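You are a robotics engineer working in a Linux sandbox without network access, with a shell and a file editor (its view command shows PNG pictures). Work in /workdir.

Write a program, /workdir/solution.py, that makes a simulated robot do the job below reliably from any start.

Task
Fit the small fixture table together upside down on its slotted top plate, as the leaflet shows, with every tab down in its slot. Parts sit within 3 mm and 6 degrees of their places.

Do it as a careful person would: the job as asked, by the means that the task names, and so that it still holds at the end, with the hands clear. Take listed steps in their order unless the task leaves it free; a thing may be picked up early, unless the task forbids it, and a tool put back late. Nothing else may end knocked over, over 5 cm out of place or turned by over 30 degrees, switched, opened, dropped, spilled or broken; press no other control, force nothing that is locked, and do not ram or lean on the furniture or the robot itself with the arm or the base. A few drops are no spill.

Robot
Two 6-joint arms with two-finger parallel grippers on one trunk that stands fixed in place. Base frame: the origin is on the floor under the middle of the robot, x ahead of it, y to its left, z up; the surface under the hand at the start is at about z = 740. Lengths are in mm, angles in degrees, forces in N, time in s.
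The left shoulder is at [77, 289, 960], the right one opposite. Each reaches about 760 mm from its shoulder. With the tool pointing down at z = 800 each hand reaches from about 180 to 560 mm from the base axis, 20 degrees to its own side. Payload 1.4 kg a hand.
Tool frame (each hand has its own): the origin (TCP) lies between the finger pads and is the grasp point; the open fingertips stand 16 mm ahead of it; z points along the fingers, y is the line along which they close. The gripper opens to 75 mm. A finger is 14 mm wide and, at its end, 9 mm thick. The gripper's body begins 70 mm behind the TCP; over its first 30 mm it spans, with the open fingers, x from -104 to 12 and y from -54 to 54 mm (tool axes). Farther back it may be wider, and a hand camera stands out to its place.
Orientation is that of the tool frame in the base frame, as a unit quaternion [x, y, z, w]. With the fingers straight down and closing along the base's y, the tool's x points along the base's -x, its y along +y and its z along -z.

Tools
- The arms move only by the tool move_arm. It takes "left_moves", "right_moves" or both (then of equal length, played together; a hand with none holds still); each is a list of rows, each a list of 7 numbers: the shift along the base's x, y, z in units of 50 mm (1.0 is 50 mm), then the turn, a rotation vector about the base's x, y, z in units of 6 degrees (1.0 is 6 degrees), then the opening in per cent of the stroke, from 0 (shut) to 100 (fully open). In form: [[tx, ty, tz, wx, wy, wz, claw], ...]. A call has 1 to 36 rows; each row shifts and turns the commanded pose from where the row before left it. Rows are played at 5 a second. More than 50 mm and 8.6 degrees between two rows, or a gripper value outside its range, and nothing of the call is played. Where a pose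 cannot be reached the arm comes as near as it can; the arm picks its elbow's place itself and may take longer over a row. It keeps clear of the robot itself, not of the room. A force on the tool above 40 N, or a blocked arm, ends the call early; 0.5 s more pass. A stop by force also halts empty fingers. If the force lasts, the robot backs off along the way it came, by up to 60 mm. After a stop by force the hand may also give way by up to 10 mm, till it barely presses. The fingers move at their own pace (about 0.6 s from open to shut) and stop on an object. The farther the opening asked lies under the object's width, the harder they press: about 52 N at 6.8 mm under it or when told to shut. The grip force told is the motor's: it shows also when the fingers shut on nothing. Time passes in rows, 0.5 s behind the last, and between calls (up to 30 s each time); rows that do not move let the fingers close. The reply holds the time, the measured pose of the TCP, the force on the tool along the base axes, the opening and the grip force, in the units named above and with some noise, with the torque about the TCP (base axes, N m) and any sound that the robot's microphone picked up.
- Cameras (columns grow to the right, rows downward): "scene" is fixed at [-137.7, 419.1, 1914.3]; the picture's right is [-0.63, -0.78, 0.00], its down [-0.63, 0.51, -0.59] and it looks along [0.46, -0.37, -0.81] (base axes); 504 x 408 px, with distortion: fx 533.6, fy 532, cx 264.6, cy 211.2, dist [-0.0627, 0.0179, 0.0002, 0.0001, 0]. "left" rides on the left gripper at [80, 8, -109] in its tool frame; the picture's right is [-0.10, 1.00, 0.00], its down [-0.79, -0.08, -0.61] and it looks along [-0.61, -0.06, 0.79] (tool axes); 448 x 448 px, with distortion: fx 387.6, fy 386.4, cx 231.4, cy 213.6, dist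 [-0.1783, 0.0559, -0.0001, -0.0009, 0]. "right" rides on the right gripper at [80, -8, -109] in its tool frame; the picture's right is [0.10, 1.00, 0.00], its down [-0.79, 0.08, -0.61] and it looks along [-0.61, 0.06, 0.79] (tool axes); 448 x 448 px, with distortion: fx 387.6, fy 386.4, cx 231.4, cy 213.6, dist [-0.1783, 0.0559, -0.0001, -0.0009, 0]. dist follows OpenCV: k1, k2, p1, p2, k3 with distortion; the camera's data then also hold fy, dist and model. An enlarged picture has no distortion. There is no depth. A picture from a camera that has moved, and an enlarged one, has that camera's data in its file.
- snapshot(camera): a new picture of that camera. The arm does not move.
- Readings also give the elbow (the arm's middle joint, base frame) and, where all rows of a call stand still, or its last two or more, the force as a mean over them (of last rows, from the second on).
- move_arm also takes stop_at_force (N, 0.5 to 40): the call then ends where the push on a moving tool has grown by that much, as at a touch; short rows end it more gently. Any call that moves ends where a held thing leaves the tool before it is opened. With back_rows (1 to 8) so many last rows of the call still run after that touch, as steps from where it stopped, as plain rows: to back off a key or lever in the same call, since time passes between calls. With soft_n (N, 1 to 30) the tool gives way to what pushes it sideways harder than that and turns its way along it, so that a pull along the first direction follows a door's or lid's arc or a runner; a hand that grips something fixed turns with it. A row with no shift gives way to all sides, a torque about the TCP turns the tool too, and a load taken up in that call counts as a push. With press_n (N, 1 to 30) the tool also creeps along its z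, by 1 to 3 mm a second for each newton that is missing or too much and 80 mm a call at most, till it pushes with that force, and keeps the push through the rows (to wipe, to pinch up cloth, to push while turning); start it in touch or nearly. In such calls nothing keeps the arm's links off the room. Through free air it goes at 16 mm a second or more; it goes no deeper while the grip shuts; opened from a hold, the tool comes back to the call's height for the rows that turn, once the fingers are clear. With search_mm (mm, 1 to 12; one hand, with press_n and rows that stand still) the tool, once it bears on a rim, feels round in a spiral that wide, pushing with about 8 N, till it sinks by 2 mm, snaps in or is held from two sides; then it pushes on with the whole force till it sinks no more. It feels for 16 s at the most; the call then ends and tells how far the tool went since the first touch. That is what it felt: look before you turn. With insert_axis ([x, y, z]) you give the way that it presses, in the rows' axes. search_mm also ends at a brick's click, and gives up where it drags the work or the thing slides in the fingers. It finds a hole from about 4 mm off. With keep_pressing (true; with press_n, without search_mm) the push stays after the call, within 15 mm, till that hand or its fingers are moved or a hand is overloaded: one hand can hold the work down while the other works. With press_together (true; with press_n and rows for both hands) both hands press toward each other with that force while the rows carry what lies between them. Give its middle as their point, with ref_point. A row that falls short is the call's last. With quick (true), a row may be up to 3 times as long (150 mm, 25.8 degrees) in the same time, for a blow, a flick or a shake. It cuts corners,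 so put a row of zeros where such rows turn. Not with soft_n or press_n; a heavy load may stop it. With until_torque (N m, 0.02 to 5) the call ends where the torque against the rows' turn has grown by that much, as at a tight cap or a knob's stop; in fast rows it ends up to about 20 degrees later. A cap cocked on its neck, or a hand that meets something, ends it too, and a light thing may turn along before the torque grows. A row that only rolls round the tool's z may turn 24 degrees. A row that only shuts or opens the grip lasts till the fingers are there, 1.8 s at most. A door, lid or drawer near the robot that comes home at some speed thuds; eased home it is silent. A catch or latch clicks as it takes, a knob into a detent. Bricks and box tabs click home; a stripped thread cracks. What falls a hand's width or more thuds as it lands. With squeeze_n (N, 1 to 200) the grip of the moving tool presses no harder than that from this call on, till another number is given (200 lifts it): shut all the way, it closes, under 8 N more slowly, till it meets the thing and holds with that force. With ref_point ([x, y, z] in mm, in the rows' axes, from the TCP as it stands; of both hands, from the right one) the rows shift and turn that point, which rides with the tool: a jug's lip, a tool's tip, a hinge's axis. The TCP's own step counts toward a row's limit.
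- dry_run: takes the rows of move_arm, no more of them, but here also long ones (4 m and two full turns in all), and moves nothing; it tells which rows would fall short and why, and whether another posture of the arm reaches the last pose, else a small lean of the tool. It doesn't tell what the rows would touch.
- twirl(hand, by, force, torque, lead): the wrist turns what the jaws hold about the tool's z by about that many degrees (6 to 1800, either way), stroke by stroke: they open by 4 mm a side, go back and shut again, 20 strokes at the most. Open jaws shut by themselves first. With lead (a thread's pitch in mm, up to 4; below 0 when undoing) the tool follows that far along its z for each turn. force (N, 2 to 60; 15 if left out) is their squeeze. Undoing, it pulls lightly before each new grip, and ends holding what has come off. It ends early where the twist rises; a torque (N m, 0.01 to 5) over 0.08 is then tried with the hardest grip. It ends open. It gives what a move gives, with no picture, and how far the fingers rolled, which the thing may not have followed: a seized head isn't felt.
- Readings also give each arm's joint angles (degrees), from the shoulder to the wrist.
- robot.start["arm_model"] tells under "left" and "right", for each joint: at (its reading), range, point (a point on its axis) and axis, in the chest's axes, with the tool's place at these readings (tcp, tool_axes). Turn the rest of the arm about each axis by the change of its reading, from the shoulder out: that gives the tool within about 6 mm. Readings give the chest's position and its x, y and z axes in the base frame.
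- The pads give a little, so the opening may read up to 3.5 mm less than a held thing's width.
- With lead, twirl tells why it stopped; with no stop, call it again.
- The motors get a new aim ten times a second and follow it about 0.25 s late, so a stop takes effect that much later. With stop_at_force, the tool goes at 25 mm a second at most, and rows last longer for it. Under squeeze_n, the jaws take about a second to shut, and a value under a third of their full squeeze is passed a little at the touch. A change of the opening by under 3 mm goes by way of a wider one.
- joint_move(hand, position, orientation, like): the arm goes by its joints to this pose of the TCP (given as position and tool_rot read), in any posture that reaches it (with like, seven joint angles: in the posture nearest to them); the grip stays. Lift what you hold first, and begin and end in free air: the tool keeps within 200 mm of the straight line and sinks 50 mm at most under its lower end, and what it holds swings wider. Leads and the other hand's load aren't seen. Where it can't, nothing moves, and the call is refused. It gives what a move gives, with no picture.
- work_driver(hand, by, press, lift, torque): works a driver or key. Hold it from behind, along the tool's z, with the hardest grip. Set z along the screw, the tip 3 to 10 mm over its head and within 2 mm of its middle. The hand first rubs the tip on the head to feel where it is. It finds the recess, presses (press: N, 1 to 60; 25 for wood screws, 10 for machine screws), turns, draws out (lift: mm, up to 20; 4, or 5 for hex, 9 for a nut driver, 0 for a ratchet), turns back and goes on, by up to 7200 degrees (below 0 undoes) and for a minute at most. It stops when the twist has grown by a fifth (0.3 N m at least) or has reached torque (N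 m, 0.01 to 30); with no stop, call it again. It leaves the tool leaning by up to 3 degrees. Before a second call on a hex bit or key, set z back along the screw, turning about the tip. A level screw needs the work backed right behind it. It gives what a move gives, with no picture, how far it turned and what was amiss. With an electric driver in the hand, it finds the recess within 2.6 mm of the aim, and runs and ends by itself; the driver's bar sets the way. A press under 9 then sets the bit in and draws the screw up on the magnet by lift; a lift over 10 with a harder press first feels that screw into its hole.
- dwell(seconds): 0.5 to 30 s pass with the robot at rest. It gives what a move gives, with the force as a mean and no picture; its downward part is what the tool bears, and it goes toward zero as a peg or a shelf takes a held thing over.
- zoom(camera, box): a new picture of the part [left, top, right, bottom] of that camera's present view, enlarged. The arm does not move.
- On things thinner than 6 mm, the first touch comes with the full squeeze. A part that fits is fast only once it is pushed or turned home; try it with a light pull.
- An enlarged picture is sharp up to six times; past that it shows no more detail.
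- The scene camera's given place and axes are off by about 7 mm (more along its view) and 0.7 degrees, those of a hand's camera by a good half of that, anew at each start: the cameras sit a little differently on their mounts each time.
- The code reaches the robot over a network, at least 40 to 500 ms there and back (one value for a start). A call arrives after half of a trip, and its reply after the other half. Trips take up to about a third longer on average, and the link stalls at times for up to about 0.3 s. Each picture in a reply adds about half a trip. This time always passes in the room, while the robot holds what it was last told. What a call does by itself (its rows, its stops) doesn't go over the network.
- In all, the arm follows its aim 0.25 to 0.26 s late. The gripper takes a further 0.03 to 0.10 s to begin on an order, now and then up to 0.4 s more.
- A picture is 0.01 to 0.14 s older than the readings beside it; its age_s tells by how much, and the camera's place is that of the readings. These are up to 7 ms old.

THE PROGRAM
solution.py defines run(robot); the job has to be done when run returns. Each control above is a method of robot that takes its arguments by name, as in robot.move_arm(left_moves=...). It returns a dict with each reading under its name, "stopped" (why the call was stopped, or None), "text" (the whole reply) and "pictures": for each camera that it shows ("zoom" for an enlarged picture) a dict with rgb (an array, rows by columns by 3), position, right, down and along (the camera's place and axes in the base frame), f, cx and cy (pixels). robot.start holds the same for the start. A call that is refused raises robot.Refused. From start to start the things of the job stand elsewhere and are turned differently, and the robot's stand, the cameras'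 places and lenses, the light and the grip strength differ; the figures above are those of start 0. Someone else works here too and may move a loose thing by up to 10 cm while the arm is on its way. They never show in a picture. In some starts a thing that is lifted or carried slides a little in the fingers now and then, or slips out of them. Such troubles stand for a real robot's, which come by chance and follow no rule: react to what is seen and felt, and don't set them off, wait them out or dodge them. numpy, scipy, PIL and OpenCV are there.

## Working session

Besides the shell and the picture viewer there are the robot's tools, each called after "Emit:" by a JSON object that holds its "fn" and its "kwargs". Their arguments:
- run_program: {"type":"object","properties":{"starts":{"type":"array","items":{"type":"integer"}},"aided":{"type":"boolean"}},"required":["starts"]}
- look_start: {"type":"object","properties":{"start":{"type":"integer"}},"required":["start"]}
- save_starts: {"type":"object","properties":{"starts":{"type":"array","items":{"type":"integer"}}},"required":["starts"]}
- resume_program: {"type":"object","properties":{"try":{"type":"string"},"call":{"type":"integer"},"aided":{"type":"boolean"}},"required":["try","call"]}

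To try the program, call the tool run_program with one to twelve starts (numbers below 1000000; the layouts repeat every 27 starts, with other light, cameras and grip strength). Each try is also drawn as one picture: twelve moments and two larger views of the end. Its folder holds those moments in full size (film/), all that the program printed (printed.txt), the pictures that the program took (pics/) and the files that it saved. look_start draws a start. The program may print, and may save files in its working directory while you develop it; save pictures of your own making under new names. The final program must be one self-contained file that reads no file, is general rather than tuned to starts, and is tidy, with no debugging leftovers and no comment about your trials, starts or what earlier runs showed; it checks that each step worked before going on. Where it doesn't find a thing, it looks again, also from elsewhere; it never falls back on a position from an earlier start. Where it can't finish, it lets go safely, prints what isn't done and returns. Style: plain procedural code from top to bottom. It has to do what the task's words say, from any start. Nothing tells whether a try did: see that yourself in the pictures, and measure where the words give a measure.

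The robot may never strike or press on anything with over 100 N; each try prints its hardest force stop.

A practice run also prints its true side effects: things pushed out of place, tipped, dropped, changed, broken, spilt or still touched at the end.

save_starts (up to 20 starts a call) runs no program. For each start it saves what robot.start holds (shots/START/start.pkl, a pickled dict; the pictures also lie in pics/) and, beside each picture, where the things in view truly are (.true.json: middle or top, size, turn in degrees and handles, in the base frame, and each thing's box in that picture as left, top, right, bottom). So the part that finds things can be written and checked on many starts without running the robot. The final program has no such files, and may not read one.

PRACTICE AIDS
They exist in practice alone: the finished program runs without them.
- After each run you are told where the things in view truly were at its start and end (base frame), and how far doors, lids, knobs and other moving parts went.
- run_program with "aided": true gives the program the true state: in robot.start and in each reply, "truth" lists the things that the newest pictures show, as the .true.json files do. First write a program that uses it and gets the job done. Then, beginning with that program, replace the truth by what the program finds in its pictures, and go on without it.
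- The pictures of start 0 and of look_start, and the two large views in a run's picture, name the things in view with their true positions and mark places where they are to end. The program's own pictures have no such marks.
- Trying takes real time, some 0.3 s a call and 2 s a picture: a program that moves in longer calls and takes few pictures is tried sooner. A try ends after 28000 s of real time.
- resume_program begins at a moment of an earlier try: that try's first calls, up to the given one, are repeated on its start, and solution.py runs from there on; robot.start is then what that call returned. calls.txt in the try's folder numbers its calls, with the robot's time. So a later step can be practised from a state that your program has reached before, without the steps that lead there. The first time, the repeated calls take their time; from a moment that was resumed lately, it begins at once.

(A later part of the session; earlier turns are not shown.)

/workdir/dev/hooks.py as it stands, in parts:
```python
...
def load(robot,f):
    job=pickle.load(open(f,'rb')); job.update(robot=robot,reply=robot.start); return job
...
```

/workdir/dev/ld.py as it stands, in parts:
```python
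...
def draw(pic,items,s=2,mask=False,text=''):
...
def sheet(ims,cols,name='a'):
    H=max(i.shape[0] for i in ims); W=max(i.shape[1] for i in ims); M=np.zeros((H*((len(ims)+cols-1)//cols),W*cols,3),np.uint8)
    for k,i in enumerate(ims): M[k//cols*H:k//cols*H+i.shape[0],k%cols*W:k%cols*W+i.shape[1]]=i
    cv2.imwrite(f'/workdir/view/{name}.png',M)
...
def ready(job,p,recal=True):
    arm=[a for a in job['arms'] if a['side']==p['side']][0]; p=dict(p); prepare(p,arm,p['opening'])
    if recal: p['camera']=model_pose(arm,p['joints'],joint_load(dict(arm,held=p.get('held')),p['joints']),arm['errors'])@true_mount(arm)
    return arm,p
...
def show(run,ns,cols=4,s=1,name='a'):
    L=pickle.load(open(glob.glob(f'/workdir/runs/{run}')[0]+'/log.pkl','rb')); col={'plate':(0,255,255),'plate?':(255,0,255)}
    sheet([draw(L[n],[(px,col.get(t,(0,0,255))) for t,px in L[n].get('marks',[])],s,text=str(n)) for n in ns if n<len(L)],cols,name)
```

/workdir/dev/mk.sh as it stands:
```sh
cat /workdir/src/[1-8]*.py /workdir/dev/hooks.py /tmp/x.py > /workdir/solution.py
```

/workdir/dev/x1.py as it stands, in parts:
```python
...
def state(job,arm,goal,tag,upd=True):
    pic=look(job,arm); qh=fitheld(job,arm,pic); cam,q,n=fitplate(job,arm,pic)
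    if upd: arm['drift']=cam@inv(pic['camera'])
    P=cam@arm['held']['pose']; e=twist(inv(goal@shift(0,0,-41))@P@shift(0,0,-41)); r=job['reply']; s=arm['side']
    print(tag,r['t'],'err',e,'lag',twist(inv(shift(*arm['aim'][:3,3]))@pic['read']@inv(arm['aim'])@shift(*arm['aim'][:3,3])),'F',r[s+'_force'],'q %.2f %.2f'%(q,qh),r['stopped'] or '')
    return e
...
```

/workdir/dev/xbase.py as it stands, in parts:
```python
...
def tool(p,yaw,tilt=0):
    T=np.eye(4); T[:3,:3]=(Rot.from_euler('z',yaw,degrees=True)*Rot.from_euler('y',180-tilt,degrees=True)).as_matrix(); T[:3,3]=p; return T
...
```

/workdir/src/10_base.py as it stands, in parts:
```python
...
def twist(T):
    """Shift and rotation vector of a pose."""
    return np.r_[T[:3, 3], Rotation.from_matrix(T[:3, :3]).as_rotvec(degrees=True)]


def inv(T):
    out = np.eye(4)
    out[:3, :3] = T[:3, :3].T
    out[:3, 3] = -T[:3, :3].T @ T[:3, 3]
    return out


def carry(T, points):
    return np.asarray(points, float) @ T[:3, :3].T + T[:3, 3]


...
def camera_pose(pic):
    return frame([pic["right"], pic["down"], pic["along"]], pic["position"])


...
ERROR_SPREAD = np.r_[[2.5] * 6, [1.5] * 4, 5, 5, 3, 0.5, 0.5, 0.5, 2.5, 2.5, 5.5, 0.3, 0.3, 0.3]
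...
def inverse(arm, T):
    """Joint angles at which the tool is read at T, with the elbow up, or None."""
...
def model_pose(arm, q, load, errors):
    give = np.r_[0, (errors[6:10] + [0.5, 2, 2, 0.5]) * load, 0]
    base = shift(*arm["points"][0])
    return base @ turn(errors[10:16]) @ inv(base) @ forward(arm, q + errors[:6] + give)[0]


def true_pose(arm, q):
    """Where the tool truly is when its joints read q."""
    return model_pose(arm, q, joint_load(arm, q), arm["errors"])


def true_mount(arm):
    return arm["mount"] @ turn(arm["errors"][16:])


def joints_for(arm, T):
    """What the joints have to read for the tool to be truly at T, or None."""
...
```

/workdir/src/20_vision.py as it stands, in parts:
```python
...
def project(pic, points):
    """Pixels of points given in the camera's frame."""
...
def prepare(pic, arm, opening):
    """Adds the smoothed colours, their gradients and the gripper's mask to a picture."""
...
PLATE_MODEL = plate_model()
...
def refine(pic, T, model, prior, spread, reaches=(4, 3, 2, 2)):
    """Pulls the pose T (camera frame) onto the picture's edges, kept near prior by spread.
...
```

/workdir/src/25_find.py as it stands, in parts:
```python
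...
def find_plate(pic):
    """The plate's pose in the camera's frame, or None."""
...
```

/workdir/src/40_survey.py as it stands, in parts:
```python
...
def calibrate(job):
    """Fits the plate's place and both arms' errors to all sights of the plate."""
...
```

View /workdir/view/a.png

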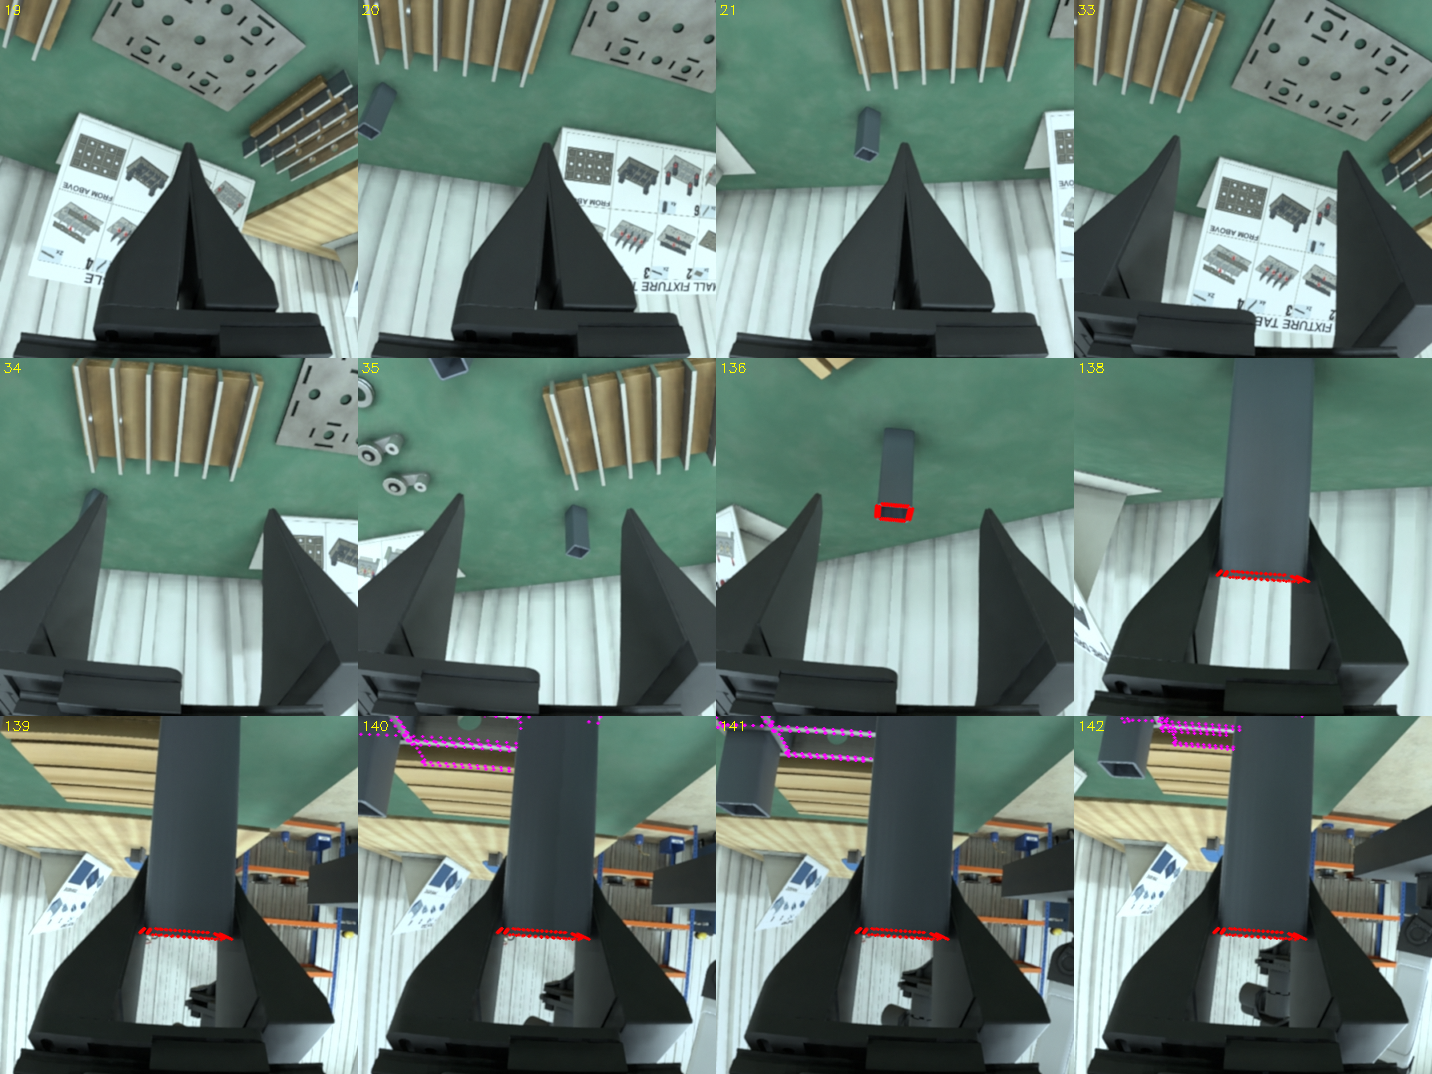

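```bash
cd /workdir; awk '$1>244 && $1<345' runs/032_start15/log.txt | cut -c1-140; grep -E "MOVE|MISHAP" runs/032_start15/log.txt | cut -c1-120
```

```text
 244.7 plate #37 0.98 324 [ 0.5  1.1  0.1  0.  -0.2  0.1] [0.1 0.1 0.3]
 244.7 seat #37 1.00 114 [-0.1  0.1  0.5 -0.  -0.2 -0. ]
 244.7 MOVE  cross rib right (35, 0.0) [ 486.7 -166. ] [426.5 139.8] seat 
 256.8 inspect #38 cross rib 1.00 [7. 6. 0. 0. 0. 0.] [ 1.2  1.4 -1.4 -0.   0.1  0.4]
 262.6 above  [ 1.7 -0.5  3.8 -0.1 -0.3 -0.1]
 264.7 grasp  [-1.6 -0.6 -0.4 -0.1  0.1 -0.2] 4.1
 264.7 held #39 0.47 47 [-0.   0.5 -0.   0.  -0.   1.5]
 270.7 held #40 0.54 54 [ 0.  -0.1  0.  -0.   0.   0.3]
 270.7 plate? #40 0.22 23 [ 3.9  2.6  3.6 -0.3 -0.2  0.9] [0.4 0.2 0.2]
 270.7 plate? #40 0.30 43 [17.7 13.1  3.7  0.3 -0.3 -2.7] [0.5 0.2 0.3]
 274.7 held #41 0.58 58 [ 0.  -0.2 -0.  -0.  -0.   0.5]
 274.7 plate? #41 0.29 47 [ 4.9  5.2  2.8 -0.  -0.3 -0.3] [0.4 0.2 0.3]
 274.7 plate? #41 0.46 79 [ 8.2  4.1  2.8  0.8 -0.5 -1.6] [0.5 0.3 0.3]
 279.4 held #42 0.54 54 [ 0.  -0.1 -0.   0.   0.   0.4]
 279.4 plate #42 0.76 178 [-1.8  6.1  4.2  1.1 -0.3 -0.1] [0.2 0.1 0.2]
 285.1   feel  [ 0.   0.  44.5  0.   0.   0. ] -> [ 3.2 -0.6 40.7 -0.1 -0.4 -0.2]
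 287.3   feel  [ 0.   0.  29.5  0.   0.   0. ] -> [ 2.9  1.3 34.3  0.7 -0.3  0.1]
 291.3   feel  [ 0.   0.  19.3  0.   0.   0. ] -> [ 3.   3.2 34.   1.  -0.9  0.1]
 295.2   feel  [ 0.  0. 19.  0.  0.  0.] -> [ 3.1  6.3 33.6  1.3 -1.2  0.4]
 299.1   feel  [ 0.   0.  18.6  0.   0.   0. ] -> [ 3.2  5.9 33.5  1.2 -1.5  0.1]
 303.0   feel  [ 0.   0.  18.5  0.   0.   0. ] -> [ 3.4  6.4 33.4  0.9 -1.7 -0.3]
 306.9   feel  [ 0.   0.  18.4  0.   0.   0. ] -> [ 3.1  2.5 30.2  0.6 -1.2 -0.3]
 310.9   feel  [ 0.   0.  15.2  0.   0.   0. ] -> [ 5.7  2.2 28.5  0.6 -1.1 -0.2]
 312.2   feel  [0. 0. 0. 0. 0. 0.] -> [ 6.   3.3 27.   0.8 -1.4 -0.1]
 312.2 plate? #43 0.29 29 [ 3.3 -0.8  3.  -0.3 -0.2  0. ] [0.4 0.1 0.2]
 312.2 plate? #43 0.54 59 [21.9 -2.6  0.3 -0.1  0.1 -6.1] [0.6 0.2 0.2]
 312.2 held #43 0.47 47 [ 0.  -0.3 -0.  -0.   0.   0.7]
 312.2   SEEN  [ 6.3  3.6 27.   0.9 -1.3 -0.2]
 315.8   feel  [ 0.   0.  55.5  0.   0.   0. ] -> [ 8.3  2.1 40.   0.5 -1.2 -0.5]
 315.8 plate? #44 0.14 13 [-0.5  5.6  2.  -0.1  0.   0.2] [0.6 0.2 0.3]
 315.8 plate? #44 0.20 25 [15.5  1.2  4.6  0.2 -0.2  2.7] [0.5 0.2 0.3]
 315.8 held #44 0.50 50 [ 0.  -0.1  0.   0.   0.   0.3]
 315.8   SEEN  [ 8.3  2.2 40.1  0.5 -1.1 -0.6]
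 317.9   feel  [ 0.   0.  44.5  0.   0.   0. ] -> [ 8.2  1.7 34.6  0.6 -1.2 -0.6]
 320.3   feel  [ 0.   0.  29.5  0.   0.   0. ] -> [ 6.2  2.3 31.6  1.  -1.1 -0.4]
 324.2   feel  [ 0.   0.  16.6  0.   0.   0. ] -> [ 5.9  3.2 28.7  1.4 -1.3 -0.3]
 328.1   feel  [ 0.   0.  13.7  0.   0.   0. ] -> [ 6.5  4.  29.4  1.5 -1.4 -0.1]
 332.4   feel  [ 0.   0.  14.4  0.   0.   0. ] -> [ 6.5  2.9 28.1  1.4 -1.3 -0.5]
 336.4   feel  [ 0.   0.  13.1  0.   0.   0. ] -> [ 6.2  3.7 28.6  1.4 -0.9 -0.3]
 340.6   feel  [ 0.   0.  13.6  0.   0.   0. ] -> [ 6.5  4.  28.8  1.5 -1.2 -0.3]
 342.0   feel  [0. 0. 0. 0. 0. 0.] -> [ 6.9  4.1 27.7  1.4 -1.4 -0.2]
 342.0 plate? #45 0.25 25 [ 3.7  0.3  3.8 -0.3 -0.2  0.5] [0.3 0.2 0.2]
 342.0 plate? #45 0.43 46 [24.5 14.6  1.3  0.3 -0.2 -4.5] [0.7 0.2 0.3]
 342.0 held #45 0.45 45 [ 0.  -0.4 -0.  -0.   0.   0.8]
 342.0   SEEN  [ 6.8  4.3 27.1  1.5 -1.3 -0.3]
 342.0 MISHAP  a pose is out of the right arm's reach
 129.3 MOVE  long rib left (20, 0.0) [447.3 360.1] [464.2 111.8] seat 
 199.9 MOVE  long rib left (20, 0.0) [446.3 314. ] [387.2 115. ] seat 
 244.7 MOVE  cross rib right (35, 0.0) [ 486.7 -166. ] [426.5 139.8] seat 
 342.0 MISHAP  a pose is out of the right arm's reach
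 416.1 MOVE  cross rib left (35, 0.0) [492.6 -79.1] [426.6 197.8] seat 
 488.3 MOVE  cross rib right (12, 0.0) [ 489.7 -160.2] [422.8  34.5] seat 
 554.7 MOVE  cross rib right (20, 0.0) [ 499.4 -122.6] [432.1  87.7] seat 
 626.1 MOVE  cross rib left (20, 0.0) [421.7 301.4] [426.9 139. ] seat 
 643.4 MISHAP  the fingers closed on no cross rib
 693.4 MOVE  leg right (20, 0.0) [ 374.1 -215. ] [ 294. -352.]  
 747.7 MOVE  cross rib right (35, 0.0) [ 500.1 -203.8] [426.9 139. ] seat 
1121.7 MOVE  long apron left (20, 0.0) [451.7 453.3] [497.4 109.7] seat 
1182.0 MOVE  long apron left (20, 0.0) [449.3 406.4] [349.5 116.4] seat 
1242.7 MOVE  short apron right (12, 0.0) [ 499.5 -290.8] [421.5  -2.4] seat 
1433.2 MOVE  short apron left (20, 0.0) [429.  308.5] [440.  228.7] seat 
1449.9 MISHAP  the fingers closed on no short apron
1501.3 MOVE  short apron right (20, 0.0) [ 498.1 -244. ] [487.4 -83.6]  onward
1558.7 MISHAP  a short apron does not go into a groove
1580.0 MISHAP  a short apron does not go into a groove
1600.3 MISHAP  a short apron does not go into a groove
1620.8 MISHAP  a short apron does not go into a groove
1641.1 MISHAP  a short apron does not go into a groove
1661.2 MISHAP  a short apron does not go into a groove
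1681.3 MISHAP  a short apron does not go into a groove
```

View /workdir/runs/032_start15/film.png

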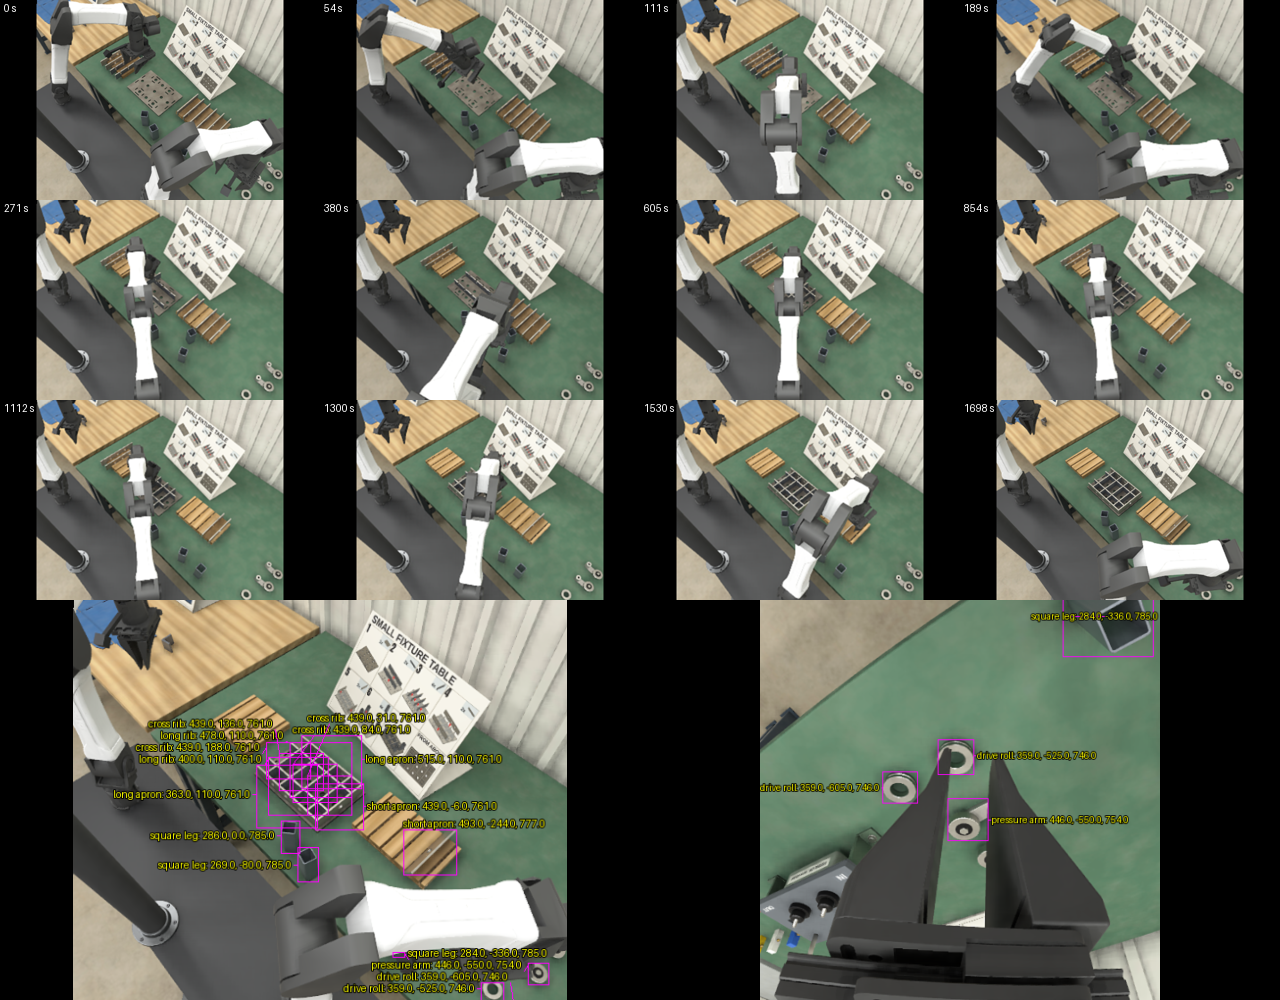

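```bash
cd /workdir; cat > dev/calres.py <<'E'
exec(open('/workdir/dev/ld.py').read())
for d in sorted(glob.glob('/workdir/runs/'+sys.argv[1])):
    job=pickle.load(open(sorted(glob.glob(d+'/states/*.pkl'),key=lambda f:int(os.path.basename(f)[:-4]))[0],'rb'))
    print(d.split('/')[-1],job['plate'][:2,3])
    for arm in job['arms']:
        R=np.array([twist(inv(job['plate'])@model_pose(arm,q,load,arm['errors'])@true_mount(arm)@seen) for q,load,seen in arm['sights']])
        print('  ',arm['side'],len(R),'max',np.abs(R).max(0),'tips',arm['tips'] is not None,'prior %.1f'%np.linalg.norm(arm['errors']/ERROR_SPREAD))
        if len(sys.argv)>2: print(R); print(arm['errors'])
E
python dev/calres.py '032*'; python dev/calres.py '032_start15' 1; python - <<'E'
exec(open('dev/ld.py').read())
show('032_start15',[22,23,24,25,26,27,38,39,40,41,42,43],4,0.8)
E
```

```text
032_start1 [443.54 143.65]
   left 12 max [0.48 1.16 1.65 0.16 0.35 0.19] tips True prior 3.6
   right 8 max [1.45 2.94 1.72 0.12 0.18 0.18] tips True prior 3.0
032_start11 [427.93  68.47]
   left 12 max [0.94 1.25 1.43 0.56 0.3  0.23] tips True prior 3.6
   right 12 max [1.33 1.32 1.11 0.26 0.28 0.1 ] tips True prior 3.6
032_start14 [447.7  -36.94]
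   left 12 max [1.53 1.54 1.17 0.21 0.2  0.24] tips True prior 3.3
   right 12 max [0.44 1.04 0.63 0.2  0.31 0.25] tips True prior 3.5
032_start15 [425.55 113.07]
   left 13 max [0.88 1.34 1.79 0.2  0.19 0.17] tips True prior 3.5
   right 8 max [13.56 20.51 17.21  3.34  2.49  0.24] tips True prior 18.8
032_start17 [438.02  50.92]
   left 12 max [1.06 1.28 1.65 0.32 0.41 0.19] tips True prior 3.9
   right 9 max [1.36 2.04 0.8  0.34 0.32 0.18] tips True prior 2.7
032_start21 [436.77   5.75]
   left 12 max [0.89 1.41 1.48 0.26 0.42 0.2 ] tips True prior 4.1
   right 12 max [0.94 1.55 0.93 0.25 0.24 0.15] tips True prior 3.1
032_start23 [485.89  12.59]
   left 12 max [1.21 1.84 1.73 0.37 0.3  0.21] tips True prior 2.8
   right 12 max [0.9  1.46 1.63 0.16 0.22 0.22] tips True prior 3.2
032_start24 [438.96  18.2 ]
   left 12 max [0.91 1.34 1.91 0.33 0.24 0.24] tips True prior 2.4
   right 12 max [0.58 1.02 0.74 0.21 0.14 0.19] tips True prior 3.5
032_start25 [384.96  63.77]
   left 12 max [0.91 1.41 1.05 0.49 0.37 0.22] tips True prior 2.2
   right 10 max [1.24 1.39 0.43 0.12 0.16 0.19] tips True prior 3.9
032_start26 [488.54 122.24]
   left 14 max [0.72 2.02 1.97 0.47 0.17 0.14] tips True prior 3.1
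   right 8 max [0.58 1.74 0.81 0.17 0.24 0.12] tips True prior 2.4
032_start15 [425.55 113.07]
   left 13 max [0.88 1.34 1.79 0.2  0.19 0.17] tips True prior 3.5
[[ 0.88  0.77 -1.79  0.19 -0.14  0.1 ]
 [ 0.09 -0.96 -1.06  0.13 -0.12 -0.17]
 [-0.71 -0.89  0.3   0.04 -0.06 -0.16]
 [-0.14 -0.62  0.47  0.04 -0.12 -0.09]
 [ 0.24 -0.78  0.14 -0.2  -0.09 -0.04]
 [ 0.51  1.34 -0.05 -0.    0.19  0.1 ]
 [ 0.26  0.81 -0.81  0.01  0.    0.02]
 [-0.77 -0.74  0.13  0.07  0.06 -0.14]
 [-0.39 -0.66 -0.1   0.1  -0.02 -0.06]
 [ 0.16  0.44 -0.16 -0.06 -0.09  0.04]
 [-0.08 -0.1  -0.02 -0.07  0.01  0.06]
 [-0.04 -0.19  0.4   0.14  0.11 -0.02]
 [ 0.52  0.42  0.09 -0.01  0.12  0.12]]
[ 1.91 -0.71 -0.38  1.7   0.68 -3.18  0.29 -0.93 -0.9   0.21 -0.26 11.57 -0.97 -0.06 -0.44 -0.08 -1.85 -1.78  5.06 -0.08  0.18 -0.01]
   right 8 max [13.56 20.51 17.21  3.34  2.49  0.24] tips True prior 18.8
[[  3.9  -20.51  -5.95  -3.34   0.76  -0.04]
 [ 13.56 -10.19  -3.66  -1.16   0.82  -0.2 ]
 [  0.2   -1.61  -2.21   0.17  -0.78  -0.04]
 [  7.15   9.02   3.4   -0.32   0.93   0.24]
 [  6.89   7.85  14.24   1.87  -2.49  -0.04]
 [-13.37 -14.01 -17.21  -2.28   1.27   0.13]
 [  3.     5.91   7.13   1.1    0.12  -0.06]
 [ -2.58  -3.17  -4.83   0.61   0.31  -0.23]]
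[  1.22  11.32   3.94   8.12   2.38  -0.07  -4.42 -21.37  12.95   0.79   0.26 -11.57   0.04  -0.37  -1.21   0.05   1.1   -3.17   6.07  -0.73  -0.85  -0.44]
```

View /workdir/view/a.png

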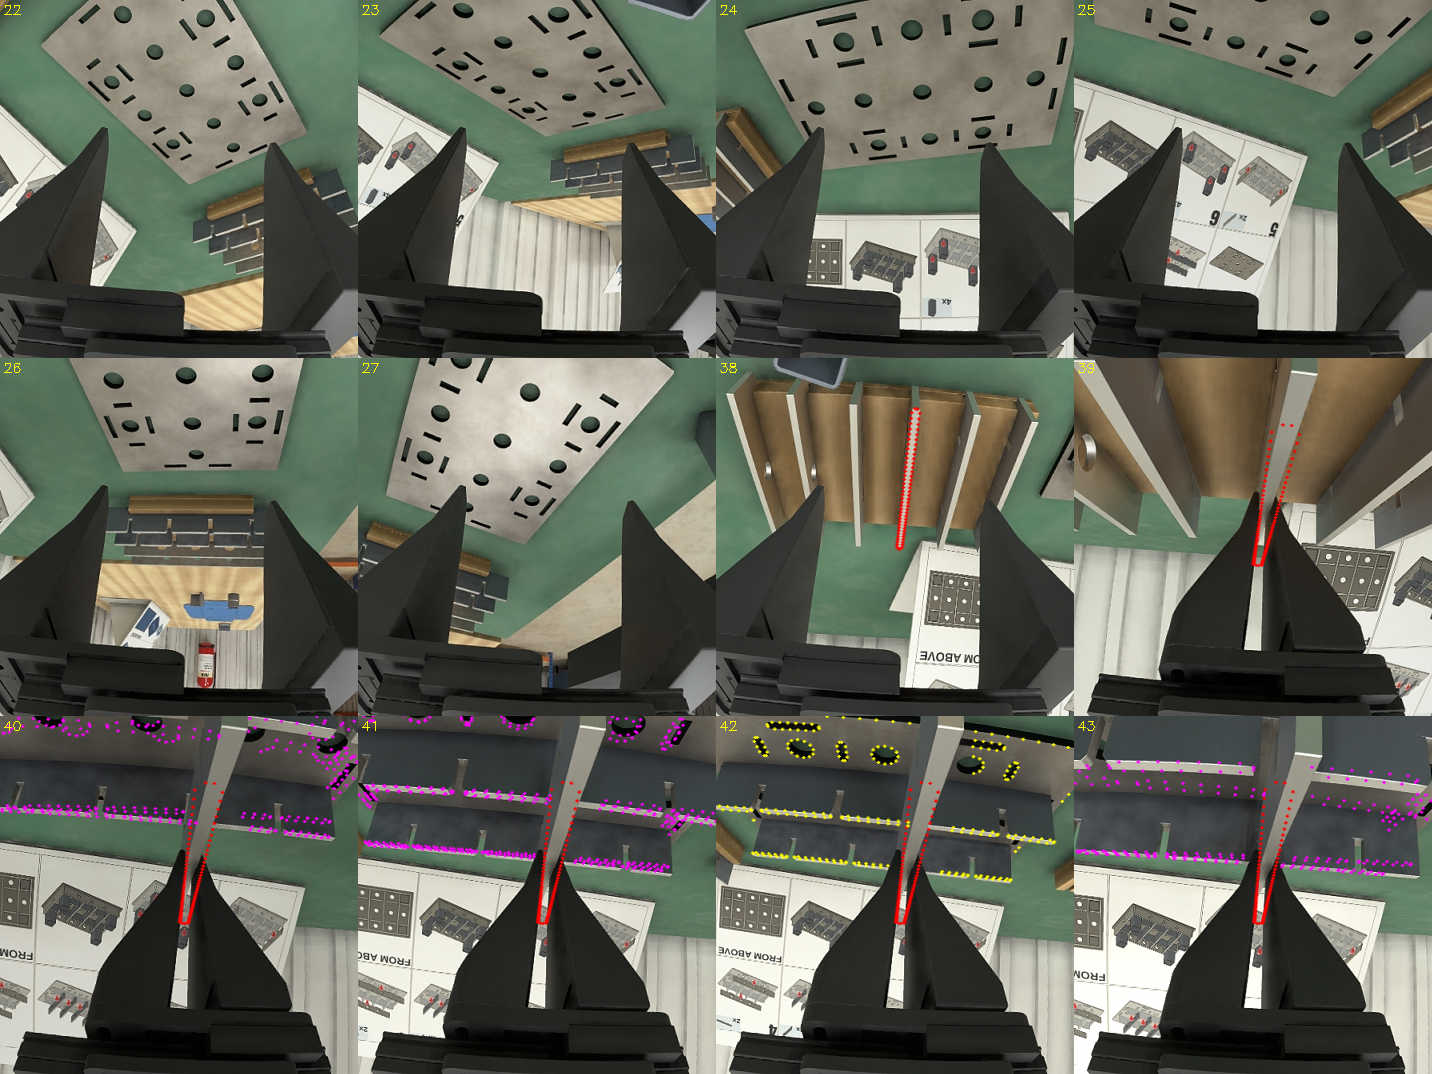

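```bash
cd /workdir; python - <<'E'
exec(open('dev/ld.py').read())
import copy
d='runs/032_start15'
job=pickle.load(open(sorted(glob.glob(d+'/states/*.pkl'),key=lambda f:int(os.path.basename(f)[:-4]))[0],'rb'))
L=pickle.load(open(d+'/log.pkl','rb'))
arm=job['arms'][1]
for q,load,seen in arm['sights']:
    n=[p['n'] for p in L if np.allclose(p['joints'],q)]
    print(n,twist(inv(job['plate'])@model_pose(arm,q,load,0*arm['errors'])@arm['mount']@seen))
for k in range(8):
    j=copy.deepcopy(job); a=j['arms'][1]; del a['sights'][k]; a['errors']*=0; t=time.time(); calibrate(j)
    R=np.array([twist(inv(j['plate'])@model_pose(a,q,load,a['errors'])@true_mount(a)@seen) for q,load,seen in arm['sights']])
    print(k,np.abs(np.delete(R,k,0)).max(0),R[k],'%.1f'%(time.time()-t))
E
```

```text
[18] [-1.49 25.1  19.89  5.2   1.47 -0.66]
[19] [19.21 25.81 23.21  4.78 -0.93 -0.67]
[22] [-2.48 22.82  3.77  5.12  0.74 -0.53]
[23] [-10.85  13.93  11.32   5.26   1.24   1.08]
[24] [ 9.48 40.4  20.9   7.89 -1.22 -0.63]
[25] [-25.44   1.87 -22.65   2.65   3.3    0.39]
[26] [-5.89 11.94  4.37  4.8   1.33  0.29]
[27] [ 3.26 15.57  3.59  4.56  0.79 -0.88]
0 [15.32 13.3  16.99  2.14  2.28  0.38] [  8.83 -32.75 -16.59  -4.54   0.67  -0.15] 3.7
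1 [13.66 23.42 16.89  3.66  2.56  0.14] [ 22.51 -14.83  -6.74  -1.93   0.53  -0.12] 4.7
2 [13.92 21.48 17.4   3.34  2.51  0.23] [ 0.27 -1.99 -2.51  0.13 -0.87 -0.04] 4.5
3 [13.88 12.27 25.46  2.67  2.34  0.2 ] [22.03 28.66 12.81 -0.43  1.14  0.21] 5.0
4 [ 9.77  8.25 14.75  2.07  0.9   0.41] [27.23 27.99 34.35  5.31 -6.42  0.51] 4.1
5 [ 6.91  5.1  10.24  1.66  0.39  0.7 ] [-19.81 -28.99 -28.34  -5.07   3.03   0.19] 3.1
6 [11.1  24.47 23.76  5.14  1.83  0.43] [ 8.62 10.73 13.88  2.4  -1.05  0.05] 4.5
7 [13.07 21.47 17.37  4.04  3.21  0.2 ] [ -9.2  -10.8  -11.03  -0.71   1.56  -0.07] 4.2
```

```bash
cd /workdir; python - <<'E'
exec(open('dev/ld.py').read())
d='runs/032_start15'
job=pickle.load(open(sorted(glob.glob(d+'/states/*.pkl'),key=lambda f:int(os.path.basename(f)[:-4]))[0],'rb'))
L=pickle.load(open(d+'/log.pkl','rb'))
arm=job['arms'][1]; ims=[]
for q,load,seen in arm['sights']:
    p=[p for p in L if np.allclose(p['joints'],q)][0]
    _,p=ready(job,p)
    T,share,count,doubt=refine(p,seen,PLATE_MODEL,seen,[20,20,20,5,5,5],(2,2))
    print(p['n'],p.get('age_s'),q,'%.2f'%share,count,doubt,twist(inv(seen)@T))
    if p['n'] in(23,24,25,26): ims.append(draw(p,[(project(p,carry(seen,PLATE_MODEL[:,:3])),(0,0,255))],1.5,text=str(p['n'])))
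sheet(ims,2)
E
ls runs/032_start15/; sed -n 40,62p runs/032_start15/calls.txt | cut -c1-200
```

```text
18 0.015 [ 60.73 -22.69 106.54  83.46  90.14   0.88] 0.99 299 [0.97 0.93 1.14 0.18 0.2  0.13] [-0.17 -0.14  0.2  -0.01  0.03  0.  ]
19 0.036 [29.72  7.62 79.51 76.79 90.16 -1.29] 1.00 457 [0.23 0.42 0.53 0.12 0.14 0.07] [ 0. -0.  0.  0. -0. -0.]
22 0.039 [47.81 46.71 48.51 69.29 87.24  1.84] 1.00 410 [0.09 0.11 0.22 0.09 0.12 0.05] [-0. -0.  0.  0.  0.  0.]
23 0.034 [ 48.47  13.82 114.62  11.39  87.18   2.91] 1.00 411 [0.14 0.17 0.17 0.06 0.07 0.06] [ 0.  0. -0.  0. -0.  0.]
24 0.034 [52.09 60.36 30.16 75.59 97.98 70.57] 1.00 400 [0.09 0.05 0.13 0.07 0.08 0.04] [-0.01  0.01  0.   -0.    0.01  0.01]
25 0.017 [ 53.43  42.66  67.59  43.35 103.76  34.8 ] 1.00 224 [0.21 0.2  0.25 0.15 0.17 0.15] [ 0.    0.   -0.01  0.   -0.    0.  ]
26 0.037 [ 43.82  40.27  71.42  38.52  71.71 -28.58] 1.00 254 [0.12 0.2  0.23 0.1  0.12 0.1 ] [ 0.  0. -0.  0.  0.  0.]
27 0.017 [ 43.93  53.98  43.82  72.38  75.18 -66.41] 1.00 346 [0.07 0.12 0.17 0.09 0.11 0.05] [-0.  0. -0. -0.  0.  0.]
calls.txt
film
film.png
log.pkl
log.txt
pics
printed.txt
solution.py
state.pkl
states
40 77.6 s snapshot
41 80.8 s move_arm
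42 81.0 s snapshot
43 83.2 s move_arm
44 83.5 s snapshot
45 85.7 s move_arm
46 85.9 s snapshot
47 104.1 s move_arm
48 104.4 s snapshot
49 111.1 s move_arm
50 111.4 s snapshot
51 116.4 s move_arm
52 116.6 s snapshot
53 120.2 s move_arm
54 120.4 s snapshot
55 125.4 s move_arm
56 125.6 s snapshot
57 129.3 s move_arm
58 129.5 s snapshot
59 159.0 s move_arm
60 161.5 s move_arm
61 161.8 s snapshot
62 164.7 s move_arm
```

View /workdir/view/a.png

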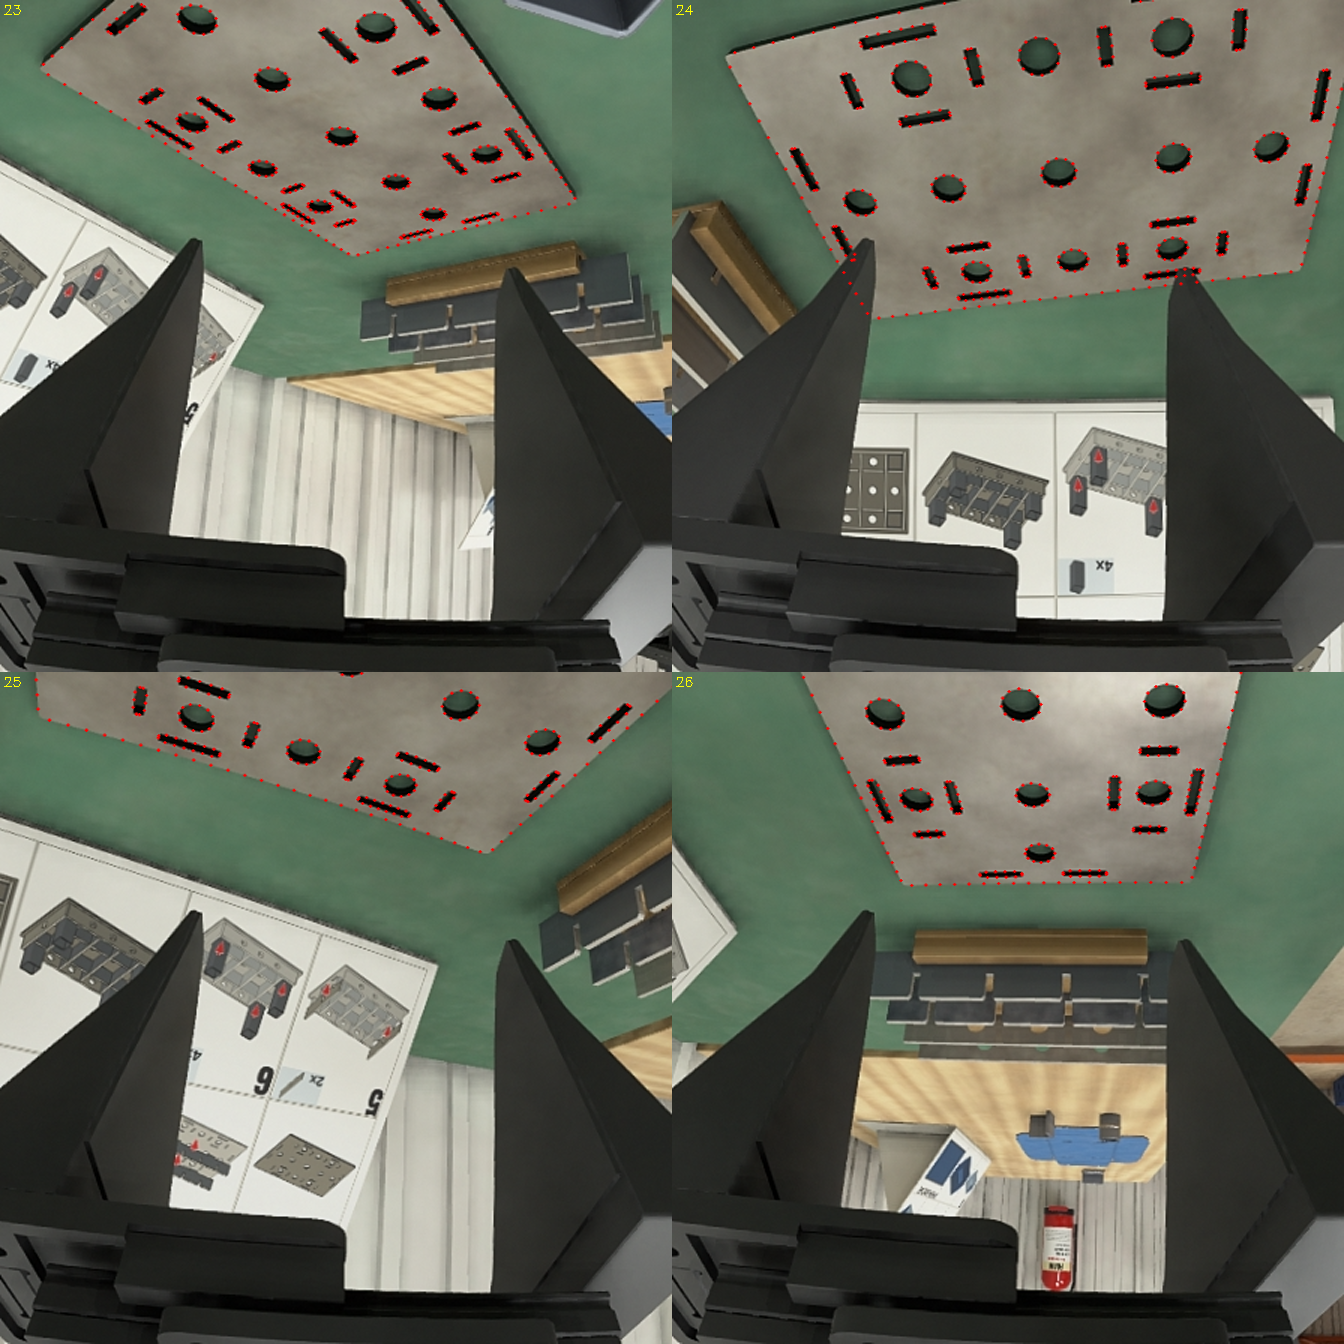

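```bash
cd /workdir; python - <<'E'
exec(open('dev/ld.py').read())
import copy
d='runs/032_start15'
job=pickle.load(open(sorted(glob.glob(d+'/states/*.pkl'),key=lambda f:int(os.path.basename(f)[:-4]))[0],'rb'))
L=pickle.load(open(d+'/log.pkl','rb'))
j=copy.deepcopy(job); a=j['arms'][1]; S=list(a['sights']); del a['sights'][4:6]; a['errors']*=0; calibrate(j)
print(a['errors'])
for q,load,seen in S:
    p=[p for p in L if np.allclose(p['joints'],q)][0]
    cam=j['plate']@inv(seen); tool=cam@inv(true_mount(a)); mod=model_pose(a,q,load,a['errors'])
    qq=joints_for(a,tool)
    print(p['n'],'t %.1f'%p['t'],'seen',tool[:3,3],'model',mod[:3,3],'then',model_pose(a,q,load,p['errors'])[:3,3],'dq',qq-q)
E
```

```text
[-0.55  0.43 -0.5   5.28  2.8  -2.39 -0.26 -1.46 -1.22 -0.18  0.71  2.4  -0.98 -0.19 -0.66 -0.02 -1.09 -1.76  5.84 -0.02  0.03 -0.18]
18 t 77.4 seen [ 139.09 -177.34 1044.37] model [ 139.13 -177.07 1044.86] then [ 138.57 -158.93 1039.33] dq [-0.22 -0.12  0.18 -0.11 -0.19 -0.1 ]
19 t 80.8 seen [ 326.02 -158.97 1048.8 ] model [ 326.42 -160.88 1049.22] then [ 335.7  -143.94 1042.47] dq [ 0.22 -0.08  0.19 -0.29 -0.21  0.16]
22 t 104.1 seen [373.87  40.01 931.02] model [373.73  40.63 930.71] then [369.1   44.53 924.63] dq [-0.08 -0.13  0.16 -0.04 -0.03  0.01]
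23 t 111.1 seen [337.59   8.76 885.44] model [337.42   9.07 885.76] then [335.36   2.94 878.85] dq [-0.08  0.    0.09 -0.1  -0.05  0.1 ]
24 t 116.4 seen [365.27 100.28 882.28] model [374.3  111.38 899.2 ] then [378.16 110.76 893.63] dq [ 0.01 -2.53  8.62 -3.02 -0.08  0.13]
25 t 120.2 seen [393.02  99.12 904.48] model [382.96  86.57 884.05] then [384.05  82.51 877.26] dq [-0.09 -0.3  -3.3  -0.24 -0.03  0.09]
26 t 125.4 seen [413.29  65.73 888.56] model [413.35  64.93 888.56] then [413.7   60.7  881.82] dq [ 0.11  0.16 -0.28  0.15  0.12 -0.01]
27 t 129.3 seen [418.5   32.97 892.47] model [419.2   33.22 892.55] then [421.97  31.51 886.67] dq [ 0.09 -0.56  1.06 -0.65  0.14  0.03]
```

```bash
cd /workdir; cat > /tmp/x.py <<'E'
def run(robot):
    job=load(robot,'/workdir/runs/032_start15/state.pkl'); arm=job['arms'][1]; arm['held']=None
    arm['errors']=np.array([-0.55,0.43,-0.5,5.28,2.8,-2.39,-0.26,-1.46,-1.22,-0.18,0.71,2.4,-0.98,-0.19,-0.66,-0.02,-1.09,-1.76,5.84,-0.02,0.03,-0.18])
    print(robot.start['t'],robot.start['right_joint angles'],robot.start['right_position'],robot.start['text'][:300])
    pics=[]
    for i in range(4):
        r=robot.snapshot(camera='right'); pics.append((r['t'],r['pictures']['right'],r.get('right_joint angles')))
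    for t,p,ja in pics:
        prepare(p,arm,75); q=inverse(arm,camera_pose(p)@inv(arm['mount'])); p['camera']=true_pose(arm,q)@true_mount(arm)
        s=find_plate(p); print(t,p['age_s'],q,ja,twist(p['camera']@s))
E
sh dev/mk.sh
```

```text
(no output)
```

Emit:
{"fn": "resume_program", "kwargs": {"try": "032_start15", "call": 51}}

```text
start 15: the program crashed; ended at 115 s after 1 calls; force stops 0; side effects: none; picture: runs/033_start15/film.png
truly, at the start (base frame, mm): long rib middle [454.0, 357.0, 767.0], turned 0.0 degrees; long rib middle [454.0, 311.0, 767.0], turned 0.0 degrees; cross rib middle [494.0, -75.0, 767.0], turned 0.0 degrees; cross rib middle [494.0, -115.0, 767.0], turned 0.0 degrees; cross rib middle [494.0, -155.0, 767.0], turned 0.0 degrees; cross rib middle [494.0, -195.0, 767.0], turned 0.0 degrees; long apron middle [454.0, 449.0, 767.0], turned 0.0 degrees; long apron middle [454.0, 403.0, 767.0], turned 0.0 degrees; short apron middle [494.0, -235.0, 767.0], turned 0.0 degrees; short apron middle [494.0, -275.0, 767.0], turned 0.0 degrees; square leg middle [286.0, 0.0, 785.0], turned -50.0 degrees; square leg middle [269.0, -80.0, 785.0], turned 76.0 degrees; square leg middle [372.0, -206.0, 785.0], turned -108.0 degrees; square leg middle [284.0, -242.0, 785.0], turned -157.0 degrees; slotted top plate middle [439.0, 110.0, 743.0], turned -90.0 degrees; drive roll middle [359.0, -525.0, 746.0], turned -90.0 degrees
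truly, at the end (base frame, mm): long rib middle [454.0, 357.0, 767.0], turned 0.0 degrees; long rib middle [454.0, 311.0, 767.0], turned 0.0 degrees; cross rib middle [494.0, -75.0, 767.0], turned 0.0 degrees; cross rib middle [494.0, -115.0, 767.0], turned 0.0 degrees; cross rib middle [494.0, -155.0, 767.0], turned 0.0 degrees; cross rib middle [494.0, -195.0, 767.0], turned 0.0 degrees; long apron middle [454.0, 449.0, 767.0], turned 0.0 degrees; long apron middle [454.0, 403.0, 767.0], turned 0.0 degrees; short apron middle [494.0, -235.0, 767.0], turned 0.0 degrees; short apron middle [494.0, -275.0, 767.0], turned 0.0 degrees; square leg middle [286.0, 0.0, 785.0], turned -50.0 degrees; square leg middle [269.0, -80.0, 785.0], turned 76.0 degrees; square leg middle [372.0, -206.0, 785.0], turned -108.0 degrees; square leg middle [284.0, -242.0, 785.0], turned -157.0 degrees; slotted top plate middle [439.0, 110.0, 743.0], turned -90.0 degrees; leaflet middle [733.0, 66.0, 873.0], turned -99.0 degrees
115.0 [51.9, 61.1, 0.0, 30.1, 75.0, 98.0, 70.7] [379.6, 137.5, 901.9] t: 115.0
left_position: [270.0, 470.9, 977.7]
left_tool_rot: [-0.368, 0.93, 0.005, 0.012]
left_force: [0.6, 0.9, 0.8]
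left_mean force: [1.05, 0.64, 0.1]
left_ft_torque: [0.02, 0.0, 0.01]
left_gripper_width: 75.2
left_gripper_force: 0.0
left_joint angles: [-39.7, 7.9, 0.0, 96.4, 74.2, 90.1, 3.6]
left
Traceback (most recent call last):
  File "solution.py", line 1738, in run
    r=robot.snapshot(camera='right'); pics.append((r['t'],r['pictures']['right'],r.get('right_joint angles')))
                                                   ~^^^^^
KeyError: 't'
```

```bash
cd /workdir; sed -i "s/pics.append((r\['t'\],/pics.append((i,/" /tmp/x.py; sed -i "s/,robot.start\['text'\]\[:300\]//" /tmp/x.py; sh dev/mk.sh; python - <<'E'
import json
for n in ('025','026','024'):
    import glob
    for f in glob.glob(f'/workdir/runs/032_start15/pics/{n}*json'): print(f,{k:v for k,v in json.load(open(f)).items() if k in('position','age_s','t')})
E
```

```text
/workdir/runs/032_start15/pics/025_left.json {'position': [209.6, 228.1, 932.7], 'age_s': 0.03}
```

Emit:
{"fn": "resume_program", "kwargs": {"try": "032_start15", "call": 51}}

```text
start 15: the program ran to its end; ended at 116 s after 4 calls; force stops 0; side effects: none; picture: runs/034_start15/film.png
truly, at the start (base frame, mm): long rib middle [454.0, 357.0, 767.0], turned 0.0 degrees; long rib middle [454.0, 311.0, 767.0], turned 0.0 degrees; cross rib middle [494.0, -75.0, 767.0], turned 0.0 degrees; cross rib middle [494.0, -115.0, 767.0], turned 0.0 degrees; cross rib middle [494.0, -155.0, 767.0], turned 0.0 degrees; cross rib middle [494.0, -195.0, 767.0], turned 0.0 degrees; long apron middle [454.0, 449.0, 767.0], turned 0.0 degrees; long apron middle [454.0, 403.0, 767.0], turned 0.0 degrees; short apron middle [494.0, -235.0, 767.0], turned 0.0 degrees; short apron middle [494.0, -275.0, 767.0], turned 0.0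 degrees; square leg middle [286.0, 0.0, 785.0], turned -50.0 degrees; square leg middle [269.0, -80.0, 785.0], turned 76.0 degrees; square leg middle [372.0, -206.0, 785.0], turned -108.0 degrees; square leg middle [284.0, -242.0, 785.0], turned -157.0 degrees; slotted top plate middle [439.0, 110.0, 743.0], turned -90.0 degrees; drive roll middle [359.0, -525.0, 746.0], turned -90.0 degrees
truly, at the end (base frame, mm): long rib middle [454.0, 357.0, 767.0], turned 0.0 degrees; long rib middle [454.0, 311.0, 767.0], turned 0.0 degrees; cross rib middle [494.0, -75.0, 767.0], turned 0.0 degrees; cross rib middle [494.0, -115.0, 767.0], turned 0.0 degrees; cross rib middle [494.0, -155.0, 767.0], turned 0.0 degrees; cross rib middle [494.0, -195.0, 767.0], turned 0.0 degrees; long apron middle [454.0, 449.0, 767.0], turned 0.0 degrees; long apron middle [454.0, 403.0, 767.0], turned 0.0 degrees; short apron middle [494.0, -235.0, 767.0], turned 0.0 degrees; short apron middle [494.0, -275.0, 767.0], turned 0.0 degrees; square leg middle [269.0, -80.0, 785.0], turned 76.0 degrees; square leg middle [372.0, -206.0, 785.0], turned -108.0 degrees; square leg middle [284.0, -242.0, 785.0], turned -157.0 degrees; slotted top plate middle [439.0, 110.0, 743.0], turned -90.0 degrees; leaflet middle [733.0, 66.0, 873.0], turned -99.0 degrees
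115.0 [51.9, 61.1, 0.0, 30.1, 75.0, 98.0, 70.7] [379.6, 137.5, 901.9]
0 0.031 [52.02 61.23 30.13 75.08 97.98 70.66] None [441.29 119.06 765.61  -2.92  -3.66 178.89]
1 0.033 [52.06 61.57 29.25 75.42 98.   70.69] None [434.36 111.25 754.2    0.61  -0.43  -1.03]
2 0.025 [52.05 61.32 29.33 75.14 97.98 70.7 ] None [429.96 106.27 747.51  -0.4    0.44  -1.04]
3 0.031 [52.05 61.31 29.36 75.12 97.98 70.69] None [429.96 106.28 747.49  -0.4    0.44  -1.04]
```

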